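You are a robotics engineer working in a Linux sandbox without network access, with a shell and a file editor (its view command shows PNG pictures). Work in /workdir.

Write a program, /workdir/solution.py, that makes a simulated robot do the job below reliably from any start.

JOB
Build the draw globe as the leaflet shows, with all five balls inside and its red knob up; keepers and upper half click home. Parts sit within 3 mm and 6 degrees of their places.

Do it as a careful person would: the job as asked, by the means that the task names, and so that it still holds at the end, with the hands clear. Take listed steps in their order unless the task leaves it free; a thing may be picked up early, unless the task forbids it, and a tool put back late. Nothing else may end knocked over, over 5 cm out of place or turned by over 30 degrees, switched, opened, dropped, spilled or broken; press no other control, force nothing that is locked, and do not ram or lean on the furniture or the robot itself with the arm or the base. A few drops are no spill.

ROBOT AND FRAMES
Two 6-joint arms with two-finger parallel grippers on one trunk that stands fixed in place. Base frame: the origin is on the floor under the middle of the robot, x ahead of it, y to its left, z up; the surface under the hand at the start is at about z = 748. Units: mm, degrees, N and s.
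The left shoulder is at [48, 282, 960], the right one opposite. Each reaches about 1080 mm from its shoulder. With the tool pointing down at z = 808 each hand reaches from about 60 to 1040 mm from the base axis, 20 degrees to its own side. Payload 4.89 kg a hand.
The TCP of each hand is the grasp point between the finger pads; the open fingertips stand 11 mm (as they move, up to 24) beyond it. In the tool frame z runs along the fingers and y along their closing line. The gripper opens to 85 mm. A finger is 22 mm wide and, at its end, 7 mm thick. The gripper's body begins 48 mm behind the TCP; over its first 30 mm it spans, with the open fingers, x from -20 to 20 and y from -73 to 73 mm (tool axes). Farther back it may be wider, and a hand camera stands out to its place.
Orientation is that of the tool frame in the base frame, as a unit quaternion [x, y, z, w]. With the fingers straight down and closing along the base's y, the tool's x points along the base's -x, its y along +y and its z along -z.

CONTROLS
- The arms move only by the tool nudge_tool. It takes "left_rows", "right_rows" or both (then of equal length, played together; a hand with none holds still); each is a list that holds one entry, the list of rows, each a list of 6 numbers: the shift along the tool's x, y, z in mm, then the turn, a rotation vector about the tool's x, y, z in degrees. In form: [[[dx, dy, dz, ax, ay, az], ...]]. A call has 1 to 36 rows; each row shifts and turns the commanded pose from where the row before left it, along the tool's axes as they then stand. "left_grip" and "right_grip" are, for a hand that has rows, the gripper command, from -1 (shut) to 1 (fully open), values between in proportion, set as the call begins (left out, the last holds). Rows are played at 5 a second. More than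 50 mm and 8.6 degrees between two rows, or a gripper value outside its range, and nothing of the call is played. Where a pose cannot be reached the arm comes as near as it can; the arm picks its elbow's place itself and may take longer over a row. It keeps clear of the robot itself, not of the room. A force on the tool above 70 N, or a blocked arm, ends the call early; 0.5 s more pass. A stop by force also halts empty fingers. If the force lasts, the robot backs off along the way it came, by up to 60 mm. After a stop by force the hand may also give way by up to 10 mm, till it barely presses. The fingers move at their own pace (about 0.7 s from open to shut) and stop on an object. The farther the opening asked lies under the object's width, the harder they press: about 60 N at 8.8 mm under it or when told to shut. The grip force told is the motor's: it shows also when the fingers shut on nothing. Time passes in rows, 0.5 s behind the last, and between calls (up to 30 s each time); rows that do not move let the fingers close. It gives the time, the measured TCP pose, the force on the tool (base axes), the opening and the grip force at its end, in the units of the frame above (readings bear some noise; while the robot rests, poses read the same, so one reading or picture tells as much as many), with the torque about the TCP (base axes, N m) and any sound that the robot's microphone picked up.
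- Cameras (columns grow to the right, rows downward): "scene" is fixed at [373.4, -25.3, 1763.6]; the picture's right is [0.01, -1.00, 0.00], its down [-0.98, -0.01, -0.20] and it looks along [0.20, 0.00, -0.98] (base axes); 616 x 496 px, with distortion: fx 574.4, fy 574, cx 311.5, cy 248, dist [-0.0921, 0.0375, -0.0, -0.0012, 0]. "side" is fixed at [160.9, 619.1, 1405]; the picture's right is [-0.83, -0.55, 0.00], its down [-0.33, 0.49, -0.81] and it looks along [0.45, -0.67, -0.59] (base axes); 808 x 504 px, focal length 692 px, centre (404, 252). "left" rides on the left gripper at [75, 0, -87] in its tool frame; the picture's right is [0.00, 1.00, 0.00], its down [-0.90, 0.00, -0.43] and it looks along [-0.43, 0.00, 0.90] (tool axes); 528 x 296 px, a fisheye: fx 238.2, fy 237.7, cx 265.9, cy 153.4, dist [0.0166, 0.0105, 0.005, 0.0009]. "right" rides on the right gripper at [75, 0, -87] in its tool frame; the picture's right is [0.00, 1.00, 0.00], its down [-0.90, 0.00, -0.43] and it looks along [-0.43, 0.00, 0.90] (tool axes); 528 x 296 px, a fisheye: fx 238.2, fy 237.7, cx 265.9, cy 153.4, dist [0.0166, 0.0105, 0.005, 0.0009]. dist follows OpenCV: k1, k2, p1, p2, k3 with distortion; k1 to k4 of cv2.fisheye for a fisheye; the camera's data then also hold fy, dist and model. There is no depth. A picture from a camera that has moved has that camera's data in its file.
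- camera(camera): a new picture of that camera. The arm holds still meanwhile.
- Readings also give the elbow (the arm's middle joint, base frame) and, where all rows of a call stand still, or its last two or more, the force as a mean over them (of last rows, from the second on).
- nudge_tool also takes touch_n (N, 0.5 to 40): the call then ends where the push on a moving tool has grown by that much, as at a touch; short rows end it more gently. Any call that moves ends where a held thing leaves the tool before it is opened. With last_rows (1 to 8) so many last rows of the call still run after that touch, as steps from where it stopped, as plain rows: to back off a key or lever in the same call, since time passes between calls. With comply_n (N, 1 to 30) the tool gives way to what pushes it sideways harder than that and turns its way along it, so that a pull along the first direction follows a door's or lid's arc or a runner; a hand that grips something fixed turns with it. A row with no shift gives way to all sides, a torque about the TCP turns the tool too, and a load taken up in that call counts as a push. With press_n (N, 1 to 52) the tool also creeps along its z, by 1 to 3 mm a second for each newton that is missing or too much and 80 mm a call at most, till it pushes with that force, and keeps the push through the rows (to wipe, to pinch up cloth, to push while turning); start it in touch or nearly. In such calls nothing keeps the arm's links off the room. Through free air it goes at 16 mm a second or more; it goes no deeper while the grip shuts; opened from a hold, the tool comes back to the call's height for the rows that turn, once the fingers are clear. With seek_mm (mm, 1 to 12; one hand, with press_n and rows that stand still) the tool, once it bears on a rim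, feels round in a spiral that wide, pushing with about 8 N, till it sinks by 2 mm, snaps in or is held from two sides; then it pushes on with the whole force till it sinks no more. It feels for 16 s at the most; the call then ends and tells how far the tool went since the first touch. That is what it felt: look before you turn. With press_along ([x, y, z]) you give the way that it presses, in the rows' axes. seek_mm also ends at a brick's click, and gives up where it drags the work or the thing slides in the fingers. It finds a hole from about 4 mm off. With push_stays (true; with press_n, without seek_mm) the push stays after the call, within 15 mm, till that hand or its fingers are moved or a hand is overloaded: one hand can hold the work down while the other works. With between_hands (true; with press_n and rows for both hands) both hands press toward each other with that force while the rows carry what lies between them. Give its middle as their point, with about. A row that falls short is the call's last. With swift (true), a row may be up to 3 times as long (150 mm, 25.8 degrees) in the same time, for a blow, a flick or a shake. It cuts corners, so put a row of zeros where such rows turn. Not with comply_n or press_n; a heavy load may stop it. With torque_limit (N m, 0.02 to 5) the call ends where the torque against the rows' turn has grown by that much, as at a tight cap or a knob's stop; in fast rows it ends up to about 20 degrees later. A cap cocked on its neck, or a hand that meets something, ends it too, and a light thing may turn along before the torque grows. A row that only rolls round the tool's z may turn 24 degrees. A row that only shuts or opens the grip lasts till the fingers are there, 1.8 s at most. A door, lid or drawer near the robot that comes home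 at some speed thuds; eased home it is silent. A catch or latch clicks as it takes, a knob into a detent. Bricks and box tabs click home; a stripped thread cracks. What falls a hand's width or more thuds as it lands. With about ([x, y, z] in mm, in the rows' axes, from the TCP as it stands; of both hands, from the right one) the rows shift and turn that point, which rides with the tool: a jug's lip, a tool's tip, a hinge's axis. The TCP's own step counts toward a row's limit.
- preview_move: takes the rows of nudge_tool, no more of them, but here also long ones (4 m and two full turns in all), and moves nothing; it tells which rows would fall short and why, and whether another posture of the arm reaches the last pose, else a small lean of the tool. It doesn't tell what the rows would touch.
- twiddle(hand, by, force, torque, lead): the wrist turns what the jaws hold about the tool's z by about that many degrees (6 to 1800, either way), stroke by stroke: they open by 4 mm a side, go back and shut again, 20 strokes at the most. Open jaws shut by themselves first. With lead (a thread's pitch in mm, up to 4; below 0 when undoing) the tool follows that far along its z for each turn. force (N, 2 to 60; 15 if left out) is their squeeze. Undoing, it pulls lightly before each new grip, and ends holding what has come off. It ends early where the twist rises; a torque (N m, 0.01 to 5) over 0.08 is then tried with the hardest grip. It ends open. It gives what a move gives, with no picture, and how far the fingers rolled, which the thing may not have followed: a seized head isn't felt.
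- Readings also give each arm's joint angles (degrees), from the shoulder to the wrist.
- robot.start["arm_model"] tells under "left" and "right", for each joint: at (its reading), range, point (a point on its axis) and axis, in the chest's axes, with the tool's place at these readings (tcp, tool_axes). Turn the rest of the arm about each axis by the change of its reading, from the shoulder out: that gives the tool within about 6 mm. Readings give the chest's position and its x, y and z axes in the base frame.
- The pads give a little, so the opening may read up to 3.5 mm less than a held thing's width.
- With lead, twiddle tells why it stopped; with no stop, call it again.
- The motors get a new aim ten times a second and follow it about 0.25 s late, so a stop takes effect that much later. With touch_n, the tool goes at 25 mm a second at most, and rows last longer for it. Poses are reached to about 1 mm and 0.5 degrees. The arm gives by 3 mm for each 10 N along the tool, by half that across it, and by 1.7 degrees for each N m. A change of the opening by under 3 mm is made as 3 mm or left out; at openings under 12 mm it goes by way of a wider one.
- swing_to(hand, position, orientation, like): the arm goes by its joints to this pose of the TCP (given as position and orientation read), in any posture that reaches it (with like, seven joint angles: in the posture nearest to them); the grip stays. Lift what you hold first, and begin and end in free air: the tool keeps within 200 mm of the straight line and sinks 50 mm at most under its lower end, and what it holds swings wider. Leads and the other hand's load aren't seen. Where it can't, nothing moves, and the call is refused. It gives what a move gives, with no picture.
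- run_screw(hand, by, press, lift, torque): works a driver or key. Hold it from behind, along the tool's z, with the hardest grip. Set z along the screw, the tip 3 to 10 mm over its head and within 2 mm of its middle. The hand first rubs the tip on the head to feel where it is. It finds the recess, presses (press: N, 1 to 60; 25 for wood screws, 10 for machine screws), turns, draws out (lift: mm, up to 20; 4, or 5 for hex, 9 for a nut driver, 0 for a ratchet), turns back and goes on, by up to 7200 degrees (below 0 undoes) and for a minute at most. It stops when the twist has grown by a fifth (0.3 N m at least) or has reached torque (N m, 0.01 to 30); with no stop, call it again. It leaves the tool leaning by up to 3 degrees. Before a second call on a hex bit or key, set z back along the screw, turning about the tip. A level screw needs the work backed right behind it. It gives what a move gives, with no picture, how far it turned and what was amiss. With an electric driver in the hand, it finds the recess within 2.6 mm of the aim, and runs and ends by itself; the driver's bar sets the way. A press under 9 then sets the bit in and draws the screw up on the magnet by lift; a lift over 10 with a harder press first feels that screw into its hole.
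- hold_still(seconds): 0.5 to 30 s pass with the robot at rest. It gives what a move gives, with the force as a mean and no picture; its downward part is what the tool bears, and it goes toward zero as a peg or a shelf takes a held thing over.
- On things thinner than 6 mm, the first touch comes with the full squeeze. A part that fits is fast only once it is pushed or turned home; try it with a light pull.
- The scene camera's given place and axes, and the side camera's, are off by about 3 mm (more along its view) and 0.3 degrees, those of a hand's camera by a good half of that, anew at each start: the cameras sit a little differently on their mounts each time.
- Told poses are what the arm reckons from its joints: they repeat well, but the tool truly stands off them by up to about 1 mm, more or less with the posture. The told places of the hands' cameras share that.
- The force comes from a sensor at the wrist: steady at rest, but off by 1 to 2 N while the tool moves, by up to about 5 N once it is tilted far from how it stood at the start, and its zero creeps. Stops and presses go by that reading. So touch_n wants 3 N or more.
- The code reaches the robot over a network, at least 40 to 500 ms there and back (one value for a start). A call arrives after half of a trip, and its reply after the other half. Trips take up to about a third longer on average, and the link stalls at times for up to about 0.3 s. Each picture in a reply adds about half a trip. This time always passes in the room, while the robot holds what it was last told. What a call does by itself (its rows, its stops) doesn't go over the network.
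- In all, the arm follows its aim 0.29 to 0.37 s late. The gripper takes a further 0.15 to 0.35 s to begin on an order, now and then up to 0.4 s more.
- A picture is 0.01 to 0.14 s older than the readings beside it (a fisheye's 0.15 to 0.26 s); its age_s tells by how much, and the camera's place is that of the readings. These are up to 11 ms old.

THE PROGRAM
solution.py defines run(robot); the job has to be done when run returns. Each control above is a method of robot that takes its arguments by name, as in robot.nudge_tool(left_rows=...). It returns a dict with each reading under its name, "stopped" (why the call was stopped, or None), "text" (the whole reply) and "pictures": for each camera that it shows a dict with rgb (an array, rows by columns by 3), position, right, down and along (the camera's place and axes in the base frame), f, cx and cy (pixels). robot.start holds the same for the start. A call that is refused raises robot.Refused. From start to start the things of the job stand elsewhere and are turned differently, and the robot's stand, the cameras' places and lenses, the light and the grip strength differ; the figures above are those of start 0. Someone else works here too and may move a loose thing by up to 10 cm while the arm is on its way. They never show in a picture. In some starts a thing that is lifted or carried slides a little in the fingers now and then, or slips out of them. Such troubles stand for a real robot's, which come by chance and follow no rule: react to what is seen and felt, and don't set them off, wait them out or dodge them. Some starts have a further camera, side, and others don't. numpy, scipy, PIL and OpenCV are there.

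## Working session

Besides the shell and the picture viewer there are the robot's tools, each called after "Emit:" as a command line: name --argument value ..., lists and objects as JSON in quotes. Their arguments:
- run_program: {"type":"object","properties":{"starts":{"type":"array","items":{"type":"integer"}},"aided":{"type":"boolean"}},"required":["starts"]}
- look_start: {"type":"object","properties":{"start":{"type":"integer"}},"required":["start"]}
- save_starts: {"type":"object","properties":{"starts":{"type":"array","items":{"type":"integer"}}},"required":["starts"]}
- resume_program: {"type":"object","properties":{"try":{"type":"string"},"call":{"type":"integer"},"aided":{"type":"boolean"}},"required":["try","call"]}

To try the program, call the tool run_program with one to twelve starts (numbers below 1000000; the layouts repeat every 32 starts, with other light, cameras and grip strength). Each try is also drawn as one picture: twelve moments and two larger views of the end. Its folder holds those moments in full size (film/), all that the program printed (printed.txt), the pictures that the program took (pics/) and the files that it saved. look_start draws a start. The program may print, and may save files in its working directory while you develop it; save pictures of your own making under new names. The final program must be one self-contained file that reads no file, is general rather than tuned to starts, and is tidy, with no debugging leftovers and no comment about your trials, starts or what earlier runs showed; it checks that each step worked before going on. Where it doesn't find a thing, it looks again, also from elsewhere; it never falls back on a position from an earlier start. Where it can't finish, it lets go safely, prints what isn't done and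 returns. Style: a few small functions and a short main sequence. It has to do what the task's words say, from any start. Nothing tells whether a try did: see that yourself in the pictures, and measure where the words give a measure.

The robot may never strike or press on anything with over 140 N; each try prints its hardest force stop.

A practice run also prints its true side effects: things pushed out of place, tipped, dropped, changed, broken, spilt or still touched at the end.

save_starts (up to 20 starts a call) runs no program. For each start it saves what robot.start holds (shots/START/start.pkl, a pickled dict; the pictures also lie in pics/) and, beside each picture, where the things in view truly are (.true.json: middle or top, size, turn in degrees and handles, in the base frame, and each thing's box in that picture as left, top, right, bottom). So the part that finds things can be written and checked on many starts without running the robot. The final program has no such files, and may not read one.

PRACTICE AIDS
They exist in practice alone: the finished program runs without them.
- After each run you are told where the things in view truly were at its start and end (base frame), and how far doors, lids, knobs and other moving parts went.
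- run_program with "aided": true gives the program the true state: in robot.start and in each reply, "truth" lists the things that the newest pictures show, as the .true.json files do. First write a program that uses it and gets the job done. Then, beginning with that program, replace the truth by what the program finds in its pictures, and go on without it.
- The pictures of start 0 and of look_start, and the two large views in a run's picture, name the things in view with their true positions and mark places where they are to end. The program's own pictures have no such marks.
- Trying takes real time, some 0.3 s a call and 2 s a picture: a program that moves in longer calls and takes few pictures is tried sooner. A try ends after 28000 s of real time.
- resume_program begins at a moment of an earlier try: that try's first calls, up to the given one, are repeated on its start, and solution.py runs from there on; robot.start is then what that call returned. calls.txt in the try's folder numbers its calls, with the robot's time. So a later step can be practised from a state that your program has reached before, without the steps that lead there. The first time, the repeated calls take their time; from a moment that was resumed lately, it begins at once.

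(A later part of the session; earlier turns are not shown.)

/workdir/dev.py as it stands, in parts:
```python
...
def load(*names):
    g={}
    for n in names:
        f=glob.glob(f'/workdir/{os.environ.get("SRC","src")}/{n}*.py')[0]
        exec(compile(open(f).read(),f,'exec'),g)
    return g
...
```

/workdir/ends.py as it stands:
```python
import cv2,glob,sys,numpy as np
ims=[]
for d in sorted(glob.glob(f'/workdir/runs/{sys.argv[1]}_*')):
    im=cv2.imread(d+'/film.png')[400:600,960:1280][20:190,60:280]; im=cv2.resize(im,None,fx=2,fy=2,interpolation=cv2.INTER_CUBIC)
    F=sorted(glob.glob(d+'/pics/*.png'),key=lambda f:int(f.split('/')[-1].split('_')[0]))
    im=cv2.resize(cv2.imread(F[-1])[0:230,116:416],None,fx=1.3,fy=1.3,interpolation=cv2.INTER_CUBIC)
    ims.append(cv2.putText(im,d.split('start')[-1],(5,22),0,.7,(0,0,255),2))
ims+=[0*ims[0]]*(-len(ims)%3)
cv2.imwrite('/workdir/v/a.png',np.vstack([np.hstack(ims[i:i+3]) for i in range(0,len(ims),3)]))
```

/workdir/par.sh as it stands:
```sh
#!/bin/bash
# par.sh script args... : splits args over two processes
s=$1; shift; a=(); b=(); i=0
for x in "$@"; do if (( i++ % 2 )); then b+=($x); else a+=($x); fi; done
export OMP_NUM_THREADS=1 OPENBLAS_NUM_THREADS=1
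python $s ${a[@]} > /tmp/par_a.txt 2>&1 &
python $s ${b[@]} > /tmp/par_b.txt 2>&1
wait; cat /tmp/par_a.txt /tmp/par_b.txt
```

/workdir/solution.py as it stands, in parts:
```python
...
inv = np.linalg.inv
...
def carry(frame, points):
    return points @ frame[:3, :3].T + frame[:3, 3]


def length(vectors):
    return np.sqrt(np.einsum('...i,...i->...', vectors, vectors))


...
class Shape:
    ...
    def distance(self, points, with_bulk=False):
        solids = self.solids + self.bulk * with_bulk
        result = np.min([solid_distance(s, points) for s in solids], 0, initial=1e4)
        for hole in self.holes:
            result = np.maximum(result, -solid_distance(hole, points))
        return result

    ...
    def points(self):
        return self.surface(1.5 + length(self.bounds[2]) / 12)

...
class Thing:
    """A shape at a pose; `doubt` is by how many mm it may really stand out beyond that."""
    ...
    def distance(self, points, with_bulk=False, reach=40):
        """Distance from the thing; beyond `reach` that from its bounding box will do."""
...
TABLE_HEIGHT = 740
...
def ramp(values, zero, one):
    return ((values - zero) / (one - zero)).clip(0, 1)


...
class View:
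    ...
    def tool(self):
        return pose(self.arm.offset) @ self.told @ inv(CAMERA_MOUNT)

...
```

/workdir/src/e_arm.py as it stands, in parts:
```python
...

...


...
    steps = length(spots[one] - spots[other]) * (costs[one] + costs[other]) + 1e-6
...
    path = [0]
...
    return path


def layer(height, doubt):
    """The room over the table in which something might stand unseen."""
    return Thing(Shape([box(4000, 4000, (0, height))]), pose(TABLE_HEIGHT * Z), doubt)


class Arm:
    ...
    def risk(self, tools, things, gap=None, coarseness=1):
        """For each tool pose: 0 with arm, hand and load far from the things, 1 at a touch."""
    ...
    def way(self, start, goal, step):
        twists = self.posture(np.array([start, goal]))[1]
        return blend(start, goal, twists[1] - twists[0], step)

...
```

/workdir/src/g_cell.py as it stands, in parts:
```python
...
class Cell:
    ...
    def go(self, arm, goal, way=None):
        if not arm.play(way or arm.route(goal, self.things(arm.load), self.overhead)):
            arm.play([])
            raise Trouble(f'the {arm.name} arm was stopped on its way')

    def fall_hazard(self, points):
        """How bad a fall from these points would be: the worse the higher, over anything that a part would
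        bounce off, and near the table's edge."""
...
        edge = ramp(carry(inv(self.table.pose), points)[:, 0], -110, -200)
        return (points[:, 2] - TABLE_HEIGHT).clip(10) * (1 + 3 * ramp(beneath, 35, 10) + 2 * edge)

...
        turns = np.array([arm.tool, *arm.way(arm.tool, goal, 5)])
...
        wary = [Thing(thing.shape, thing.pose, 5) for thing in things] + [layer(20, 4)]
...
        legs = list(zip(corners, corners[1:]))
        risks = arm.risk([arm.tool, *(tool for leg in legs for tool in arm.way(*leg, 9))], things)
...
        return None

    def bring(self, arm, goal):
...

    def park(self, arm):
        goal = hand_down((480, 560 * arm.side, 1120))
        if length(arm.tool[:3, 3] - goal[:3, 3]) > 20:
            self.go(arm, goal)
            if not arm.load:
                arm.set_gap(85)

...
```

```bash
cd /workdir && cat src/h_steps.py src/i_build.py
```

```text
# ------------------------------------------------------------------ handling a part

DROP = 6  # a tilted fingertip may touch the ground while the part is still this far above it


def resting_places(cell, part, rest):
    """Poses in which the part could be laid down so turned, the most open ones first."""
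    things = cell.things(part) + cell.finished_globe
    drop = carry(rest, part.shape.points)[:, 2].min()
    spots = carry(cell.bench.pose, np.mgrid[-150:101:10, -330:331:10, 0:9:8].reshape(3, -1).T)
    spots = spots[np.abs(distance(cell.supports, spots)) < 0.5]
    openness = np.min([distance(things, spots + height * Z, True) / height for height in (30, 70, 120)], 0)
    openness -= length(spots - part.middle) / 3000
    while openness.max() > 0.3:
        spot = spots[np.argmax(openness)]
        openness[length(spots - spot) < 35] = 0
        for spin in spins(Z, 360 if part.kind is BALLS else 45):
            points = carry(pose(spot - drop * Z) @ spin @ rest, part.shape.points)
            feet = points[points[:, 2] < spot[2] + 0.5]
            if distance(things, feet - Z).max() < 0 and distance(things, points + 8 * Z, True).min() > 7:
                yield pose(spot - drop * Z) @ spin @ rest


def choose_grasp(arms, parts, seats, entry, things):
    """The first good grasp on one of the parts, nearer arm first, or else the best there is."""
    grasps = []
    for arm, part in sorted(itertools.product(arms, parts), key=lambda pair: pair[0].side * pair[1].middle[1] < 0):
        grasps.append(best_grasp(arm, part, seats, entry, [thing for thing in things if thing is not part]))
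        if grasps[-1].cost < GOOD:
            break
    return min(grasps, key=lambda grasp: grasp.cost)


def choose_lift(arms, part, things):
    """The best grasp for just lifting the part."""
    return choose_grasp(arms, [part], [pose(160 * Z) @ part.pose], Z, things)


def cheaper(grasp, other):
    """The other grasp if it is clearly the better one."""
    return other if other.cost < grasp.cost - 2 else grasp


def choose_stopover(cell, direct, seats, entry):
    """A grasp that lays the part down for a second one to take it on to its seat, if both are then
    clearly better than the direct grasp."""
    part, best, things = direct.part, direct, cell.things(direct.part)
    for rest in *part.kind.rests[::-1], pose(turn=turn_of(part.pose)):
        least = choose_grasp(cell.arms, [part], pose(part.middle + 200 * Z) @ spins(Z, 45) @ rest, Z, things).cost
        for place in itertools.islice(resting_places(cell, part, rest), 160):
            if best.cost <= max(FAIR, least + 2):
                break
            second = choose_grasp(cell.arms, [Part(part.kind, place)], seats, entry, things)
            if cheaper(best, second) is second:
                first = choose_grasp(cell.arms, [part], [pose(DROP * Z) @ place], Z, things)
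                best = cheaper(best, first._replace(cost=max(first.cost, second.cost)))
    return best


def open_places(cell, part):
    """Some poses on open ground for the part, turned as it is."""
    return list(itertools.islice(resting_places(cell, part, pose(turn=turn_of(part.pose))), 32))


def choose_seat(cell, arm, seats, entry):
    """The seat that is best to reach with the part as the hand holds it."""
    seats = arm.load.kind.all_ways(seats)
    cost, index = best_seat(arm, seats @ inv(arm.hold), arm.gap, entry, cell.things(arm.load))
    if cost >= HOPELESS:
        raise Trouble('there is no room to put it down as it is held')
    return seats[index]


def clear_of(arm, part, tool, gap, way):
    """The tool pose drawn back by the step `way`, and on till the fingers are well clear of the part."""
    tools = [pose(way + more * unit(way)) @ tool for more in range(0, 120, 10)]
    return tools[np.argmax(np.r_[arm.risk(tools[:-1], [part], gap) < 0.03, True])]


def reach_for(cell, grasp):
    """Brings the open fingers over the part and takes a last picture of it."""
    _, arm, part, grip, width, way, _ = grasp
    if grasp.cost >= HOPELESS:
        raise Trouble('there is no room to grasp it')
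    arm.snags.append(part.pose @ grip)
    part.missed = True
    cell.make_way(arm)
    arm.set_gap(width + PLAY)
    cell.go(arm, clear_of(arm, part, part.pose @ grip, width + PLAY, way))
    return arm.look()


def close_on(grasp, tool):
    _, arm, part, _, width, way, _ = grasp
    clear = clear_of(arm, part, tool, width + PLAY, way)
    arm.move(clear, settle=0)
    arm.move(tool, 8, touch_n=6)
    if arrived := length((arm.tool - tool)[:3, 3]) < 3:
        arm.set_gap(0)
    if not -4 < arm.gap - width < 2.5:
        arm.set_gap(width + PLAY)
        arm.move(clear, touch_n=15)
        raise Trouble('the fingers did not close on it as planned' if arrived else 'the fingers met something')
    arm.snags.pop()
    part.missed = False


def pick_up(cell, grasp, views):
    _, arm, part, grip, *_ = grasp
    views, others = views + [reach_for(cell, grasp)], cell.things(part)
    refine([part], views, others, part.kind.slack)
    part.settle(cell.supports)
    if not still_there(part, views[-1], others):
        raise Trouble('it was moved')
    close_on(grasp, part.pose @ grip)
    view = arm.look()
    error = inv(view.tool) @ part.pose @ grip
    part.pose = view.tool @ pose(error[:3, 3] * (1, 0, 1), turn_of(error) * Y) @ inv(grip)
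    if part.kind is WHEELS:
        read_roll(part, views + [view])
    arm.load, arm.hold, arm.grasp_view = part, inv(view.tool) @ part.pose, view
    arm.shift(grasp.way)


def hover(arm, seat, entry):
    """The tool pose from which the held part is moved onto the seat."""
    return pose((STANDOFF + SLIDE * entry[2]) * entry) @ seat @ inv(arm.hold)


def shortfall(arm, seat, entry):
    return (arm.load.pose - seat)[:3, 3] @ entry


def lower_onto(arm, seat, entry, beyond):
    """Moves the held part in till it touches; tells whether it did."""
    arm.move(hover(arm, seat, entry), settle=0)
    return not arm.move(pose(-beyond * entry) @ seat @ inv(arm.hold), 4, touch_n=5)


def let_go(arm, part):
    arm.load, gap = None, arm.gap + PLAY
    arm.set_gap(gap)
    arm.move(clear_of(arm, part, arm.tool, gap, upward(arm.tool)), 10, touch_n=10)


def lay_down(cell, arm, seat):
    cell.bring(arm, hover(arm, seat, Z))
    lower_onto(arm, seat, Z, DROP + 4)
    arm.load.laid_at = arm.load.middle
    let_go(arm, arm.load)


@contextlib.contextmanager
def fingertips_on(cell, arm, part, aside=0):
    """Sets the shut fingertips on top of the part, and lifts them off again afterwards."""
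    points = carry(part.pose, part.shape.points)
    height = points[:, 2].max()
    top = np.append(points[points[:, 2] > height - 2.5, :2].mean(0), height)
    touches = np.array([spin @ pose(offset * X) for spin in spins(Z, 30) for offset in (0, -8, 8)])
    tools = hand_down(top + aside + fingertip(0) * Z) @ touches
    costs = arm.strain(tools) + 10 * arm.risk(tools, cell.things(part), 0) + length(touches[:, :3, 3]) / 2
    if costs.min() >= HOPELESS:
        raise Trouble('there is no room to touch it')
    arm.set_gap(0)
    cell.go(arm, pose(15 * Z) @ tools[np.argmin(costs)])
    arm.shift(-18 * Z, 2, touch_n=4)
    yield
    arm.shift(25 * Z)
    arm.set_gap(40)


def choose_drag(cell, arm, part):
    """The short way along the ground that best frees a hemmed-in part, and what grasping it would
    cost then."""
    things, best = cell.things(part), (HOPELESS, None)
    points = carry(pose(Z) @ part.pose, part.shape.points)
    for reach, spin in itertools.product((0.3, 0.55, 0.8, 1.05), spins(Z, 45)):
        way = reach * part.kind.size * (cell.bench.pose @ spin)[:3, 0]
        room = distance(things, points + np.linspace(0, way, 5)[:, None], True).min(1)
        if best[0] > GOOD / 2 and room.min() >= min(0, room[0]):
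            cost = choose_lift([arm], Part(part.kind, pose(way) @ part.pose), things).cost
            best = min(best, (cost, way), key=lambda choice: choice[0])
    return best


def drag(cell, arm, part, way):
    """Draws a part along under the fingertips; a ball rolls, and so goes half as far as they do."""
    stroke = 2 * way if part.kind is BALLS else way
    with fingertips_on(cell, arm, part, (way - stroke) / 2):
        arm.press(5, -Z)
        arm.shift(stroke, 2, touch_n=20)
    part.pose = pose(way) @ part.pose


def fetch(cell, parts, seats, entry):
    """Picks up the nearest handy part, so that it is not carried over the others, and gives the grasp;
    or, where no good grasp leads to a seat, only brings the part to a better place."""
    parts = sorted(parts, key=lambda part: length(part.middle - cell.base.middle))
    _, arm, part, *_ = choose_grasp(cell.arms, parts, seats, entry, cell.things())
    views = inspect(cell, arm, part)
    shift, angle = cell.misfit(part)
    if length(shift) < 6 and angle < 10 and part.kind not in CLICKING:
        part.fitted = True
        check_globe(cell, arm)
        return None
    grasp = direct = choose_grasp(cell.arms, [part], seats, entry, cell.things())
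    if direct.cost > FAIR:
        lift = choose_lift(cell.arms, part, cell.things()).cost
        cost, way = choose_drag(cell, arm, part) if lift > FAIR else (lift, None)
        if cost < lift - 3:
            with contextlib.suppress(Trouble):
                return drag(cell, arm, part, way)
        grasp = choose_stopover(cell, direct, seats, entry)
        just_laid = length(part.middle - part.laid_at) < 15
        if grasp.cost > (HOPELESS - 2 if just_laid else max(FAIR, lift + 2)):
            grasp = cheaper(grasp, choose_grasp(cell.arms, [part], open_places(cell, part), Z, cell.things()))
    pick_up(cell, grasp, views if grasp.arm is arm else inspect(cell, grasp.arm, part))
    return grasp if grasp is direct else lay_down(cell, grasp.arm, grasp.seat)


def recover(cell):
    """Sets down, turned as it is, what a hand still holds, and brings low hands up clear."""
    for arm in cell.arms:
        if arm.load:
            arm.shift(SLIDE * Z, touch_n=15)
            lay_down(cell, arm, choose_seat(cell, arm, open_places(cell, arm.load), Z))
        elif arm.tool[2, 3] < TABLE_HEIGHT + 130 or arm.squeezing:
            arm.set_gap(min(85, arm.gap + PLAY * arm.squeezing))
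            arm.shift(1.5 * upward(arm.tool), touch_n=15)


# ------------------------------------------------------------------ building

RESTING = 48.4  # the wheel's middle lies so far above the axle when it rests on a keeper
SHORTFALLS = {UPRIGHTS: 11, LOWER_HALVES: 6, KEEPERS: 5, WHEELS: 3.5, BALLS: 12, UPPER_HALVES: 4}
FORCES = {UPRIGHTS: [10], KEEPERS: [15, 25], UPPER_HALVES: [25, 40, 52]}


def seats_for(cell, kind):
    """The free places for a part of this kind as the globe stands, and the direction from which it
    comes onto them."""
    base = cell.base.pose
    uprights = [upright.pose for upright in cell.fitted(UPRIGHTS)]
    if kind is UPRIGHTS:
        seats = base @ PLACES[kind]
    elif kind is KEEPERS:
        seats = [upright @ pose(124 * Z) for upright in uprights]
    elif kind is LOWER_HALVES:
        one, other = (carry(upright, 104 * Z) for upright in uprights)
        seats = [pose((one + other) / 2, Z * np.degrees(np.arctan2(*(other - one)[1::-1])))]
    else:
        lower = cell.fitted(LOWER_HALVES)[0].pose
        if kind is WHEELS:
            return [lower @ pose(PLACES[kind][0][0, 3] * X)], lower[:3, 0]
        return [pose(carry(lower, -6 * Z)) if kind is BALLS else lower], Z
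    return [seat for seat in seats if all(kind.apart(seat, part.pose)[0] > 30 for part in cell.fitted(kind))], Z


def sighted(cell, view, seat):
    """The seat's pose as this view has it, which cancels the arm's small errors of reckoning."""
    ghosts = [Thing(part.shape, part.pose) for part in cell.globe]
    refine(ghosts, [view], cell.things(*cell.globe), (1, 1, 0.3, 0.1, 0.1, 0.3), pose(seat[:3, 3]))
    seen = ghosts[0].pose @ inv(cell.base.pose) @ seat
    return pose((seat - seen)[2, 3] * Z) @ seen


def feel_hold(cell, arm, seat, entry):
    """Rests the held wheel on top of the keeper, which tells how high it sits in the fingers."""
    resting = pose(RESTING * Z - 18 * entry) @ seat
    cell.bring(arm, pose(SLIDE * Z) @ resting @ inv(arm.hold))
    arm.shift(-(SLIDE + 5) * Z, 1, touch_n=3)
    arm.look()
    error = shortfall(arm, resting, Z)
    arm.shift(SLIDE * Z)
    if abs(error) > 4:
        raise Trouble('it does not sit in the fingers as it was taken')
    arm.hold = inv(arm.tool) @ pose(-error * Z) @ arm.load.pose


def slide_on(cell, arm, seat, entry):
    """Moves the held wheel onto the axle; tells whether it got there. A wheel that misses pushes the
    base off with hardly any force, so the base has to stay, and the axle to bear a light push down."""
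    lower_onto(arm, seat, entry, 0)
    base = Thing(BASE, cell.base.pose)
    scan(base, [pose(-way * entry) @ base.pose for way in range(20)], [arm.look()], cell.things(cell.base))
    if shortfall(arm, base.pose @ inv(cell.base.pose) @ seat, entry) > SHORTFALLS[WHEELS]:
        return False
    level, borne = arm.tool, not arm.shift(-7 * Z, 1, touch_n=5)
    arm.move(level, 2)
    return borne


def slide_in(cell, arm, seat, entry):
    """Moves the held part onto its seat, feeling for it if need be; tells whether it got there."""
    kind = arm.load.kind
    if kind is WHEELS:
        return slide_on(cell, arm, seat, entry)
    touched = lower_onto(arm, seat, entry, 2.5 if kind is BALLS else 6)
    if shortfall(arm, seat, entry) > 3.5 and kind is not BALLS:
        arm.press(10, -entry, seek_mm=3)
    return shortfall(arm, seat, entry) <= SHORTFALLS[kind] and (touched or kind is BALLS)


def insert(cell, arm):
    """Carries the held part to its seat, lines it up by sight and moves it in; gives that seat."""
    part = arm.load
    for attempt, sideways in enumerate((0, 0) if part.kind is WHEELS else (0, 0, 1, -1)):
        seats, entry = seats_for(cell, part.kind)
        seat = choose_seat(cell, arm, seats, entry)
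        if part.kind is WHEELS:
            feel_hold(cell, arm, seat, entry)
        cell.bring(arm, hover(arm, seat, entry))
        view = arm.look()
        if part.kind is not BALLS and has_slid(part.shape, arm.hold, arm.grasp_view, view):
            raise Trouble('it slid in the fingers')
        if attempt or edge_share(cell.globe, [view], cell.things()) > 0.3:
            aside = pose(sideways * unit(np.cross(entry, arm.tool[:3, 1])))
            if slide_in(cell, arm, aside @ sighted(cell, view, seat), entry):
                return seat
            arm.shift(STANDOFF * entry, 8)
        check_globe(cell, arm)
    raise Trouble('it does not go in')


def press_home(arm, forces):
    for force in forces:
        if not arm.clicked:
            arm.press(force, -Z)


def weed_out(cell, kind):
    """Looks closely at each find of this kind, and drops those that are not borne out."""
    for part in cell.loose(kind):
        try:
            if part in cell.parts:
                inspect(cell, cell.nearer_arm(part.middle), part)
        except Trouble:
            cell.phantoms.append(part)


def search(cell, kind):
    """Looks for parts of this kind all round, and near where one was lost. Balls that left the
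    fingers over the bowl count as inside it once they are not found outside."""
    over_bowl = [part for part in cell.lost if part.kind is BALLS and length(cell.misfit(part)[0][:2]) < 75]
    cell.park(cell.arms[0])
    views = survey(cell) + skirt_base(cell)
    take_stock(cell, views, 1140)
    for part in cell.lost:
        if part.kind is kind and part not in over_bowl and relocate(cell, part, views) > SURE:
            cell.parts.append(part)
    weed_out(cell, kind)
    for part in over_bowl[:cell.lacking(BALLS) - len(cell.loose(BALLS))]:
        part.fitted = True
        cell.parts.append(part)
    cell.lost.clear()


def confirm(cell, arm, part):
    """Looks at the globe after work on a part, which counts as loose again if it is not seen there."""
    views = check_globe(cell, arm)
    if part.kind not in CLICKING and likeness(part, views, cell.things()) < SURE:
        part.fitted = False
        raise Trouble('it is not seen in its place')


def fit_one(cell, kind):
    """Fetches one part of this kind and fits it; tells whether that kind is complete. Both uprights
    are found before one is carried, as the other could stand in its way."""
    if len(cell.loose(kind)) < (cell.lacking(kind) if kind is UPRIGHTS else 1):
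        search(cell, kind)
    elif grasp := fetch(cell, cell.loose(kind), *seats_for(cell, kind)):
        arm, part = grasp.arm, grasp.part
        arm.clicked = False
        seat = insert(cell, arm)
        press_home(arm, FORCES.get(kind, []))
        let_go(arm, part)
        part.fitted, part.doubt, part.pose = True, 1, seat
        if kind in CLICKING and not arm.clicked:
            with fingertips_on(cell, arm, part):
                press_home(arm, (30, 42, 52))
        if kind is not BALLS:
            confirm(cell, arm, part)
        elif not cell.lacking(kind):
            cell.lose(part)
        if kind in CLICKING and not arm.clicked:
            part.fitted = False
            raise Trouble('it did not click')
    return not cell.lacking(kind)


def make_room(cell):
    """Moves aside a small part that would be hard to grasp beside the globe; tells if there is none."""
    for part in cell.loose(KEEPERS) + cell.loose(WHEELS) + cell.loose(BALLS):
        if cell.base.distance(part.middle[None]) < 40:
            now, later = (choose_lift(cell.arms, part, cell.things() + more).cost for more in ([], cell.finished_globe))
            if later > max(GOOD, now + 3):
                if grasp := fetch(cell, [part], open_places(cell, part), Z):
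                    lay_down(cell, grasp.arm, grasp.seat)
                return False
    return True


def lead(cell, part, motions):
    """Takes hold of a fitted part, leads it slowly through small motions, and looks at the result."""
    grasp = choose_lift(cell.arms, part, cell.things())
    close_on(grasp, sighted(cell, reach_for(cell, grasp), part.pose) @ grasp.grip)
    for motion in motions:
        grasp.arm.move(motion @ grasp.arm.tool, 0.4)
    let_go(grasp.arm, part)
    confirm(cell, grasp.arm, part)


def push_on(cell, wheel):
    """Pushes the wheel along the axle, with the side of the shut fingers, till they are at its end."""
    half, = cell.fitted(LOWER_HALVES)
    touches = [pose(110 * X, roll * X) @ hand_down((fingertip(0) - 8) * Z, yaw)
               for roll in range(-30, 31, 15) for yaw in (0, 180)]
    tools, things, out = half.pose @ touches, cell.things(wheel, half), 14 * half.pose[:3, 0]
    costs = {arm: awkwardness(arm, tools) + 10 * arm.risk(pose(out / 2) @ tools, things, 0) for arm in cell.arms}
    arm = min(costs, key=lambda arm: costs[arm].min())
    if costs[arm].min() > FAIR:
        raise Trouble('there is no room to push it')
    touch = touches[np.argmin(costs[arm])]
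    cell.make_way(arm)
    arm.set_gap(0)
    cell.go(arm, pose(out + 50 * Z) @ half.pose @ touch)
    tool = sighted(cell, arm.look(), half.pose) @ touch
    arm.move(pose(out + 50 * Z) @ tool, settle=0)
    if arm.move(pose(out) @ tool, 8, touch_n=6):
        arm.move(tool, 1, touch_n=4)
        arm.shift(out, 4)
    arm.shift(50 * Z, 10, touch_n=15)
    arm.set_gap(40)
    confirm(cell, arm, wheel)
    return True


def true_up(cell):
    """Pushes a wheel back that has crept out, and centres and rights the globe on its axle; tells if
    all was in place. The axle is set against that side of the forks to which the balls' weight rolls
    it, and lifted a little to let the uprights settle."""
    axle = cell.base.pose @ PLACES[LOWER_HALVES][0]
    off = {part: cell.misfit(part)[0] for part in cell.globe[1:]}
    for wheel, half in itertools.product(cell.fitted(WHEELS), cell.fitted(LOWER_HALVES)):
        if off[wheel][0] - off[half][0] > 1.5:
            return not push_on(cell, wheel)
    for half in cell.fitted(UPPER_HALVES) or cell.fitted(LOWER_HALVES):
        error = inv(axle) @ half.pose
        roll = np.degrees(np.arctan2(-error[1, 2], error[2, 2]))
        across = error[1, 3] + np.clip(roll / 2, -1.2, 1.2)
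        if abs(roll) > 2 or any(length(off[part]) > (1.2 if part.kind is UPPER_HALVES else 2.1) for part in off):
            lead(cell, half, [nudge(axle, [-off[half][0], -across, 0, -roll, 0, 0]), pose(2.4 * Z), pose(-2.4 * Z)])
            return False
    return True


def repeat(cell, name, times, step, *arguments):
    """Runs a step till it tells that nothing is left for it to do; tells whether that came about."""
    for _ in range(times):
        try:
            recover(cell)
            if step(cell, *arguments):
                return True
        except Trouble as trouble:
            print(f'{name}: {trouble}')
    return False


def prepare(cell):
    views = find_bench(cell) + survey(cell)
    find_base(cell, views)
    take_stock(cell, views)
    weed_out(cell, UPRIGHTS)
    return True


def build(cell):
    """Takes the leaflet's steps in turn, going back to one that has come undone."""
    for _ in range(len(PLACES) + 2):
        repeat(cell, 'making room', 4, make_room)
        kind = next(filter(cell.lacking, PLACES), None)
        if not kind or not repeat(cell, kind.name, cell.lacking(kind) + 10, fit_one, kind):
            return
        if kind is WHEELS:
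            repeat(cell, 'seating the wheel', 2, push_on, *cell.fitted(WHEELS))
        repeat(cell, 'truing up', 4, true_up)


def stand_clear(cell):
    with contextlib.suppress(Trouble):
        recover(cell)
    for arm in cell.arms:
        with contextlib.suppress(Trouble):
            if arm.load:
                arm.shift((TABLE_HEIGHT - arm.tool[2, 3]) * Z, 5, touch_n=5)
                let_go(arm, arm.load)
            cell.park(arm)


def faults(cell):
    """What is not done."""
    found = [f'{kind.name} not fitted ({cell.lacking(kind)})' for kind in PLACES if cell.lacking(kind)]
    for part in cell.globe[1:]:
        shift, angle = cell.misfit(part)
        if length(shift) > 3 or angle > 6:
            found.append(f'{part.kind.name} {length(shift):.0f} mm and {angle:.0f} degrees off its place')
    return found


def run(robot):
    cell = Cell(robot)
    if repeat(cell, 'looking round', 2, prepare):
        build(cell)
    stand_clear(cell)
    print('Not done: ' + '; '.join(faults(cell)) if faults(cell) else 'The draw globe is built.')
```

```bash
cd /workdir && python - <<'EOF'
from ed import sub
s=open('src/e_arm.py').read()
a=s.index('def cheapest_path'); b=s.index('def layer')
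s=s[:a]+'''def stepping_stones(start, goal):
    """The two points, then a lattice about the way between them; and how far along that way each lies."""
    ends = np.array([start, goal])
    spans = zip(ends.min(0) - (200, 200, 100), ends.max(0) + (200, 200, 60))
    spots = np.vstack([ends, np.mgrid[[slice(*span, 25) for span in spans]].reshape(3, -1).T])
    gone, left = length(spots[:, :2] - ends[:, None, :2]) + 1e-3
    near = (gone + left < left[0] + 200) & (spots[:, 2] > min(TABLE_HEIGHT + 20, ends[:, 2].min() - 1))
    return spots[near], (gone / (gone + left))[near]


def cheapest_path(spots, costs):
    """The neighbouring stepping stones, from the first to the second, over which the costs sum to least."""
    one, other = KDTree(spots).query_pairs(44, output_type='ndarray').T
    steps = length(spots[one] - spots[other]) * (costs[one] + costs[other]) + 1e-6
    graph = csr_array((steps, (one, other)), (len(spots),) * 2)
    _, onward = csgraph.dijkstra(graph, directed=False, indices=1, return_predecessors=True)
    path = [0]
    while path[-1] != 1:
        path.append(max(1, onward[path[-1]]))
    return path


'''+s[b:]
open('src/e_arm.py','w').write(s)
s=open('src/g_cell.py').read()
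a=s.index('    def fall_hazard'); b=s.index('    def park')
s=s[:a]+'''    def fall_hazard(self, points):
        """How bad a fall from these points would be: the worse the higher, over anything that a part would
        bounce off, and near the table's edge."""
        standing = self.things(*(arm.load for arm in self.arms))
        beneath = distance(standing, points * (1, 1, 0) + (TABLE_HEIGHT + 50) * Z)
        edge = ramp(carry(inv(self.table.pose), points)[:, 0], -110, -200)
        return (points[:, 2] - TABLE_HEIGHT).clip(10) * (1 + 3 * ramp(beneath, 35, 10) + 2 * edge)

    def low_way(self, arm, goal):
        """A way that carries the held part low and round the taller things, if a clear one is found."""
        things = self.things(arm.load)
        spots, shares = stepping_stones(arm.tool[:3, 3], goal[:3, 3])
        turns = np.array([arm.tool, *arm.way(arm.tool, goal, 5)])
        tools = turns[np.rint(shares * (len(turns) - 1)).astype(int)]
        tools[:, :3, 3] = spots
        wary = [Thing(thing.shape, thing.pose, 5) for thing in things] + [layer(20, 4)]
        hazards = self.fall_hazard(spots + tools[:, :3, :3] @ carry(inv(arm.tool), arm.load.middle))
        corners = tools[cheapest_path(spots, hazards * (1 + 100 * arm.risk(tools, wary, coarseness=5)))]
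        legs = list(zip(corners, corners[1:]))
        risks = arm.risk([arm.tool, *(tool for leg in legs for tool in arm.way(*leg, 9))], things)
        if risks.max() < 0.05 + 1.2 * risks[[0, -1]].max():
            return [tool for leg in legs for tool in arm.way(*leg, 26)]
        return None

    def bring(self, arm, goal):
        far = length((goal - arm.tool)[:2, 3]) > 80
        self.go(arm, goal, self.low_way(arm, goal) if far else None)

'''+s[b:]
open('src/g_cell.py','w').write(s)
EOF
./build.sh; awk 'length>120' solution.py; cat layouts.txt | head -5; cat o6.py; L=($(cat layouts.txt)); time D=1 python o10.py ${L[3]}
```

```text
1885 solution.py
019_start0:40 019_start1:40 022_start66:40 020_start35:63 021_start36:40 018_start5:40 020_start38:40 019_start7:40 020_start40:40 019_start9:40 020_start42:40 020_start43:40 020_start44:40 021_start45:40 019_start14:40 020_start47:40 021_start48:40 018_start17:40 022_start82:40 021_start51:40 021_start52:63 018_start21:40 021_start54:40 021_start55:40 020_start56:40 022_start57:40 022_start58:40 022_start59:40 022_start60:65 022_start61:40 022_start62:40 022_start63:40
"""kinematic dry run with perfect vision on cached cells (o6.py 5) or on a logged state (o6.py 017_start5:40)"""
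from lv import *
import traceback
def sim(cell,tag,job=None):
    t0=time.time(); N={'rows':0,'looks':0}
    def play(arm,tools,settle=2,gap=None,**o):
        N['rows']+=len(tools)+settle; arm.reading=dict(arm.reading); arm.clicked=True
        if tools:
            ok=arm.posture(np.array(tools))[0]<0.02
            if not ok.all(): print(tag,'  unreachable rows in',[f.name for f in traceback.extract_stack()[-4:-1]])
            arm.follow(tools[-1])
        if gap is not None: arm.reading[arm.name+'_finger_gap']=gap or N.get('w',0)
        if o.get("touch_n")==5 and len(tools)>10 and arm.load.kind not in (WHEELS,BALLS) and sys._getframe(3).f_code.co_name=='slide_in': arm.follow(pose(6*Z)@arm.tool); return False
        if o.get("touch_n")==3: arm.follow(pose(5*Z)@arm.tool); return False
        return o.get("touch_n")!=5 or len(tools)>10
    def look(arm): N['looks']+=1; return types.SimpleNamespace(tool=arm.tool,arm=arm)
    Arm.play,Arm.look=play,look
    g.update(scan=lambda t,poses,*a:setattr(t,'pose',poses[20 if t.kind is BASES else 6] if getattr(t,'fitted',0) else poses[0]),refine=lambda *a:None,likeness=lambda *a:1.,edge_share=lambda *a:.6,still_there=lambda *a:True,read_roll=lambda *a:None,has_slid=lambda *a:False,colour_at=lambda *a:[0],take_stock=lambda *a:None)
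    def pick(cell,gr,views): os.environ.get('V') and print('   pick',gr.part.kind.name,gr.arm and gr.arm.name,round(gr.cost,1),gr.width,(inv(cell.bench.pose)@gr.part.pose)[:3,3],gr.part.pose[2,:3]); N['w']=gr.width; N['g']=gr; pick_up(cell,gr,views)
    def lay(cell,arm,seat): p=arm.load; lay_down(cell,arm,seat); up=seat[2,:3]; lv_=np.eye(3)[np.argmax(abs(up))]*np.sign(up[np.argmax(abs(up))]); seat=seat@pose(turn=unit(np.cross(lv_,up))*np.degrees(np.arccos((lv_@up).clip(-1,1)))) if p.kind in (KEEPERS,UPRIGHTS) else seat; seat=pose(20*Z)@seat; p.pose=pose(-distance(cell.supports,carry(seat,p.shape.points)).min()*Z)@seat; print(tag,'  stopover',p.kind.name)
    g.update(pick_up=pick,lay_down=lay,prepare=lambda c:None)
    def tr(s,m):
        if 'touch it' in m: return
        print(tag,'TROUBLE',m,[f.name for f in traceback.extract_stack()[-6:-1]]); raise SystemError
    Trouble.__init__=tr
    try:
        job() if job else (survey(cell), build(cell)); [cell.park(a) for a in cell.arms]
    except SystemError: pickle.dump([(a.tool,a.hold) for a in cell.arms],open('/tmp/fail.pkl','wb'))
    except Trouble: traceback.print_exc(limit=-4,file=sys.stdout)
    print(tag,'done',N['rows'],N['looks'],f'{time.time()-t0:.0f}s',flush=True)
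for a in sys.argv[1:] if __name__=='__main__' else []:
    sim(lstate(*a.split(':')) if ':' in a else cached(int(a))[0],a)
020_start35:63 done 3217 139 35s
upright     n 2 clear 1.00 cpu 0.3/0.4 rows 22->18 hazard 5364->2694 height 138->117
lower half  n 1 clear 1.00 cpu 0.3/0.3 rows 18->18 hazard 3743->3944 height 149->143
keeper      n 2 clear 1.00 cpu 0.3/0.5 rows 26->26 hazard 7121->5868 height 135->113
hand wheel  n 1 clear 1.00 cpu 0.3/0.3 rows 28->19 hazard 12332->4444 height 181->126
ball        n 5 clear 1.00 cpu 0.3/0.3 rows 20->17 hazard 4665->3034 height 137->117
upper half  n 1 clear 1.00 cpu 0.4/0.4 rows 18->14 hazard 3589->2892 height 147->141
real	0m36.133s
user	0m39.900s
sys	0m1.791s
```

Emit:
run_program --starts '[1056,1058]'

```text
start 1056: the program ran to its end; ended at 1229 s after 501 calls; force stops 0; side effects: none; picture: runs/049_start1056/film.png
truly, at the start (base frame, mm): draw globe base middle [664.0, 65.0, 752.0], turned -180.0 degrees; forked upright middle [617.0, 310.0, 807.0], turned -48.0 degrees; forked upright middle [539.0, -79.0, 799.0], turned -79.0 degrees; lower globe half middle [705.0, 238.0, 779.0], turned -90.0 degrees; number ball middle [488.0, -72.0, 747.0], turned -140.0 degrees; number ball middle [670.0, -113.0, 755.0], turned -159.0 degrees; number ball middle [550.0, -41.0, 747.0], turned -144.0 degrees; number ball middle [729.0, -286.0, 747.0], turned -175.0 degrees; number ball middle [586.0, -182.0, 755.0], turned -18.0 degrees; hand wheel middle [742.0, -49.0, 761.0], turned -46.0 degrees; axle keeper middle [483.0, 159.0, 756.0], turned -108.0 degrees; axle keeper middle [497.0, 99.0, 748.0], turned -70.0 degrees; upper globe half middle [710.0, -195.0, 785.0], turned -90.0 degrees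; batter funnel middle [705.0, -415.0, 800.0], turned -90.0 degrees; drip catcher middle [580.0, -380.0, 761.0], turned -90.0 degrees; thumb nut middle [510.0, -380.0, 756.0], turned -90.0 degrees
truly, at the end (base frame, mm): draw globe base middle [664.0, 65.0, 752.0], turned 180.0 degrees; forked upright middle [591.0, 65.0, 805.0], turned 180.0 degrees; forked upright middle [738.0, 65.0, 805.0], turned 0.0 degrees; lower globe half middle [665.0, 64.0, 825.0], turned 180.0 degrees; number ball middle [678.0, 62.0, 813.0], turned 153.0 degrees; number ball middle [667.0, 51.0, 813.0], turned -80.0 degrees; number ball middle [653.0, 58.0, 813.0], turned -151.0 degrees; number ball middle [664.0, 68.0, 813.0], turned -61.0 degrees; number ball middle [656.0, 80.0, 816.0], turned 74.0 degrees; hand wheel middle [573.0, 65.0, 850.0], turned 180.0 degrees; axle keeper middle [738.0, 65.0, 867.0], turned -179.0 degrees; axle keeper middle [591.0, 65.0, 867.0], turned 179.0 degrees; upper globe half middle [665.0, 64.0, 888.0], turned -66.0 degrees; folded blue t-shirt middle [606.0, 508.0, 791.0], turned -90.0 degrees; folded blue t-shirt middle [608.0, 515.0, 771.0], turned -89.0 degrees; bridge bar middle [510.0, -625.0, 754.0], turned -90.0 degrees
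keeper: it slid in the fingers
hand wheel: it slid in the fingers
The draw globe is built.

start 1058: the program ran to its end; ended at 1256 s after 480 calls; force stops 0; side effects: none; picture: runs/049_start1058/film.png
truly, at the start (base frame, mm): draw globe base middle [690.0, -20.0, 752.0], turned -90.0 degrees; forked upright middle [601.0, 311.0, 799.0], turned -83.0 degrees; forked upright middle [502.0, -111.0, 799.0], turned -27.0 degrees; lower globe half middle [755.0, 188.0, 779.0], turned -90.0 degrees; number ball middle [547.0, -124.0, 747.0], turned 76.0 degrees; number ball middle [736.0, -330.0, 747.0], turned -144.0 degrees; number ball middle [618.0, 61.0, 747.0], turned -158.0 degrees; number ball middle [572.0, -210.0, 755.0], turned 37.0 degrees; number ball middle [790.0, -315.0, 755.0], turned 155.0 degrees; hand wheel middle [507.0, 70.0, 761.0], turned -127.0 degrees; axle keeper middle [807.0, -10.0, 748.0], turned -76.0 degrees; axle keeper middle [594.0, -87.0, 748.0], turned 12.0 degrees; upper globe half middle [724.0, -230.0, 785.0], turned 96.0 degrees; thumb nut middle [560.0, -430.0, 756.0], turned -90.0 degrees; drip catcher middle [630.0, -430.0, 761.0], turned -90.0 degrees; folded blue t-shirt middle [656.0, 458.0, 791.0], turned -90.0 degrees
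truly, at the end (base frame, mm): draw globe base middle [690.0, -20.0, 752.0], turned -90.0 degrees; forked upright middle [691.0, 53.0, 805.0], turned -90.0 degrees; forked upright middle [691.0, -93.0, 805.0], turned -90.0 degrees; lower globe half middle [691.0, -20.0, 825.0], turned -90.0 degrees; number ball middle [689.0, -33.0, 813.0], turned 59.0 degrees; number ball middle [701.0, -12.0, 813.0], turned -166.0 degrees; number ball middle [687.0, -8.0, 813.0], turned 118.0 degrees; number ball middle [703.0, -27.0, 813.0], turned 39.0 degrees; number ball middle [680.0, -22.0, 813.0], turned -54.0 degrees; hand wheel middle [691.0, -112.0, 850.0], turned 90.0 degrees; axle keeper middle [691.0, 53.0, 867.0], turned 89.0 degrees; axle keeper middle [691.0, -93.0, 867.0], turned 87.0 degrees; upper globe half middle [691.0, -20.0, 888.0], turned 89.0 degrees; thumb nut middle [560.0, -505.0, 756.0], turned -90.0 degrees; folded blue t-shirt middle [656.0, 458.0, 791.0], turned -90.0 degrees; bridge bar middle [560.0, -675.0, 754.0], turned -90.0 degrees
hand wheel: it does not sit in the fingers as it was taken
ball: it was moved
The draw globe is built.
```

```bash
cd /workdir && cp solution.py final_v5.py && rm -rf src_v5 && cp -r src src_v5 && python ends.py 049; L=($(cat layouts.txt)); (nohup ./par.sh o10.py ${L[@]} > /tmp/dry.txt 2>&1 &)
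```

```text
(no output)
```

View /workdir/v/a.png

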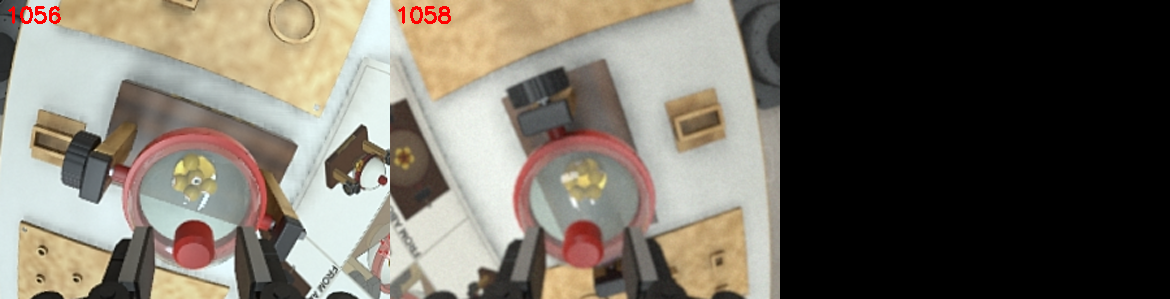

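```bash
cd /workdir && for i in $(seq 56); do pgrep -f o10.py >/dev/null || break; sleep 10; done; cat /tmp/par_a.txt /tmp/par_b.txt | grep -v ' done ' ; cat /tmp/par_a.txt /tmp/par_b.txt | grep -c ' done '; pgrep -f o10.py
```

```text
021_start36:40   stopover keeper
020_start38:40   stopover keeper
020_start38:40   stopover keeper
020_start40:40   stopover keeper
020_start42:40   stopover keeper
019_start14:40   stopover keeper
021_start48:40   stopover keeper
021_start48:40   stopover keeper
022_start82:40   stopover keeper
021_start52:63   stopover keeper
020_start56:40   stopover keeper
022_start58:40   stopover keeper
022_start58:40   stopover keeper
019_start1:40   stopover keeper
019_start7:40   stopover keeper
019_start7:40   stopover keeper
019_start9:40   stopover keeper
020_start43:40   stopover keeper
021_start45:40   stopover keeper
021_start45:40   stopover keeper
020_start47:40   stopover keeper
020_start47:40   stopover keeper
018_start17:40   stopover keeper
021_start51:40   stopover keeper
018_start21:40   stopover keeper
021_start55:40   stopover keeper
022_start57:40   stopover keeper
022_start59:40   stopover keeper
022_start61:40   stopover keeper
022_start61:40   stopover keeper
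022_start63:40   stopover keeper
upright     n 32 clear 1.00 cpu 0.2/0.4 rows 20->16 hazard 5535->2892 height 141->117
lower half  n 16 clear 1.00 cpu 0.2/0.3 rows 21->16 hazard 6592->3336 height 177->143
keeper      n 38 clear 1.00 cpu 0.3/0.4 rows 26->26 hazard 6784->4782 height 135->105
hand wheel  n 16 clear 1.00 cpu 0.2/0.4 rows 27->20 hazard 11314->5235 height 179->132
ball        n 80 clear 1.00 cpu 0.2/0.3 rows 20->17 hazard 5327->2995 height 140->116
upper half  n 16 clear 1.00 cpu 0.4/0.5 rows 21->19 hazard 5689->3462 height 158->132
30
15044
15049
```

```bash
cd /workdir && for i in $(seq 30); do pgrep -f o10.py >/dev/null || break; sleep 5; done; grep -v -E ' done |stopover' /tmp/dry.txt; grep -c ' done ' /tmp/dry.txt; cmp solution.py final_v5.py && echo same
```

```text
upright     n 32 clear 1.00 cpu 0.2/0.4 rows 22->18 hazard 5842->3001 height 142->118
lower half  n 16 clear 1.00 cpu 0.2/0.3 rows 21->16 hazard 6292->3368 height 175->144
keeper      n 41 clear 1.00 cpu 0.2/0.4 rows 26->26 hazard 6846->4684 height 129->101
hand wheel  n 16 clear 1.00 cpu 0.2/0.4 rows 26->20 hazard 10585->4358 height 179->125
ball        n 80 clear 1.00 cpu 0.2/0.3 rows 21->18 hazard 5088->3170 height 139->116
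upper half  n 16 clear 1.00 cpu 0.4/0.5 rows 20->18 hazard 5454->3336 height 156->133
upright     n 32 clear 1.00 cpu 0.2/0.4 rows 20->16 hazard 5535->2892 height 141->117
lower half  n 16 clear 1.00 cpu 0.2/0.3 rows 21->16 hazard 6592->3336 height 177->143
keeper      n 38 clear 1.00 cpu 0.3/0.4 rows 26->26 hazard 6784->4782 height 135->105
hand wheel  n 16 clear 1.00 cpu 0.2/0.4 rows 27->20 hazard 11314->5235 height 179->132
ball        n 80 clear 1.00 cpu 0.2/0.3 rows 20->17 hazard 5327->2995 height 140->116
upper half  n 16 clear 1.00 cpu 0.4/0.5 rows 21->19 hazard 5689->3462 height 158->132
32
same
```

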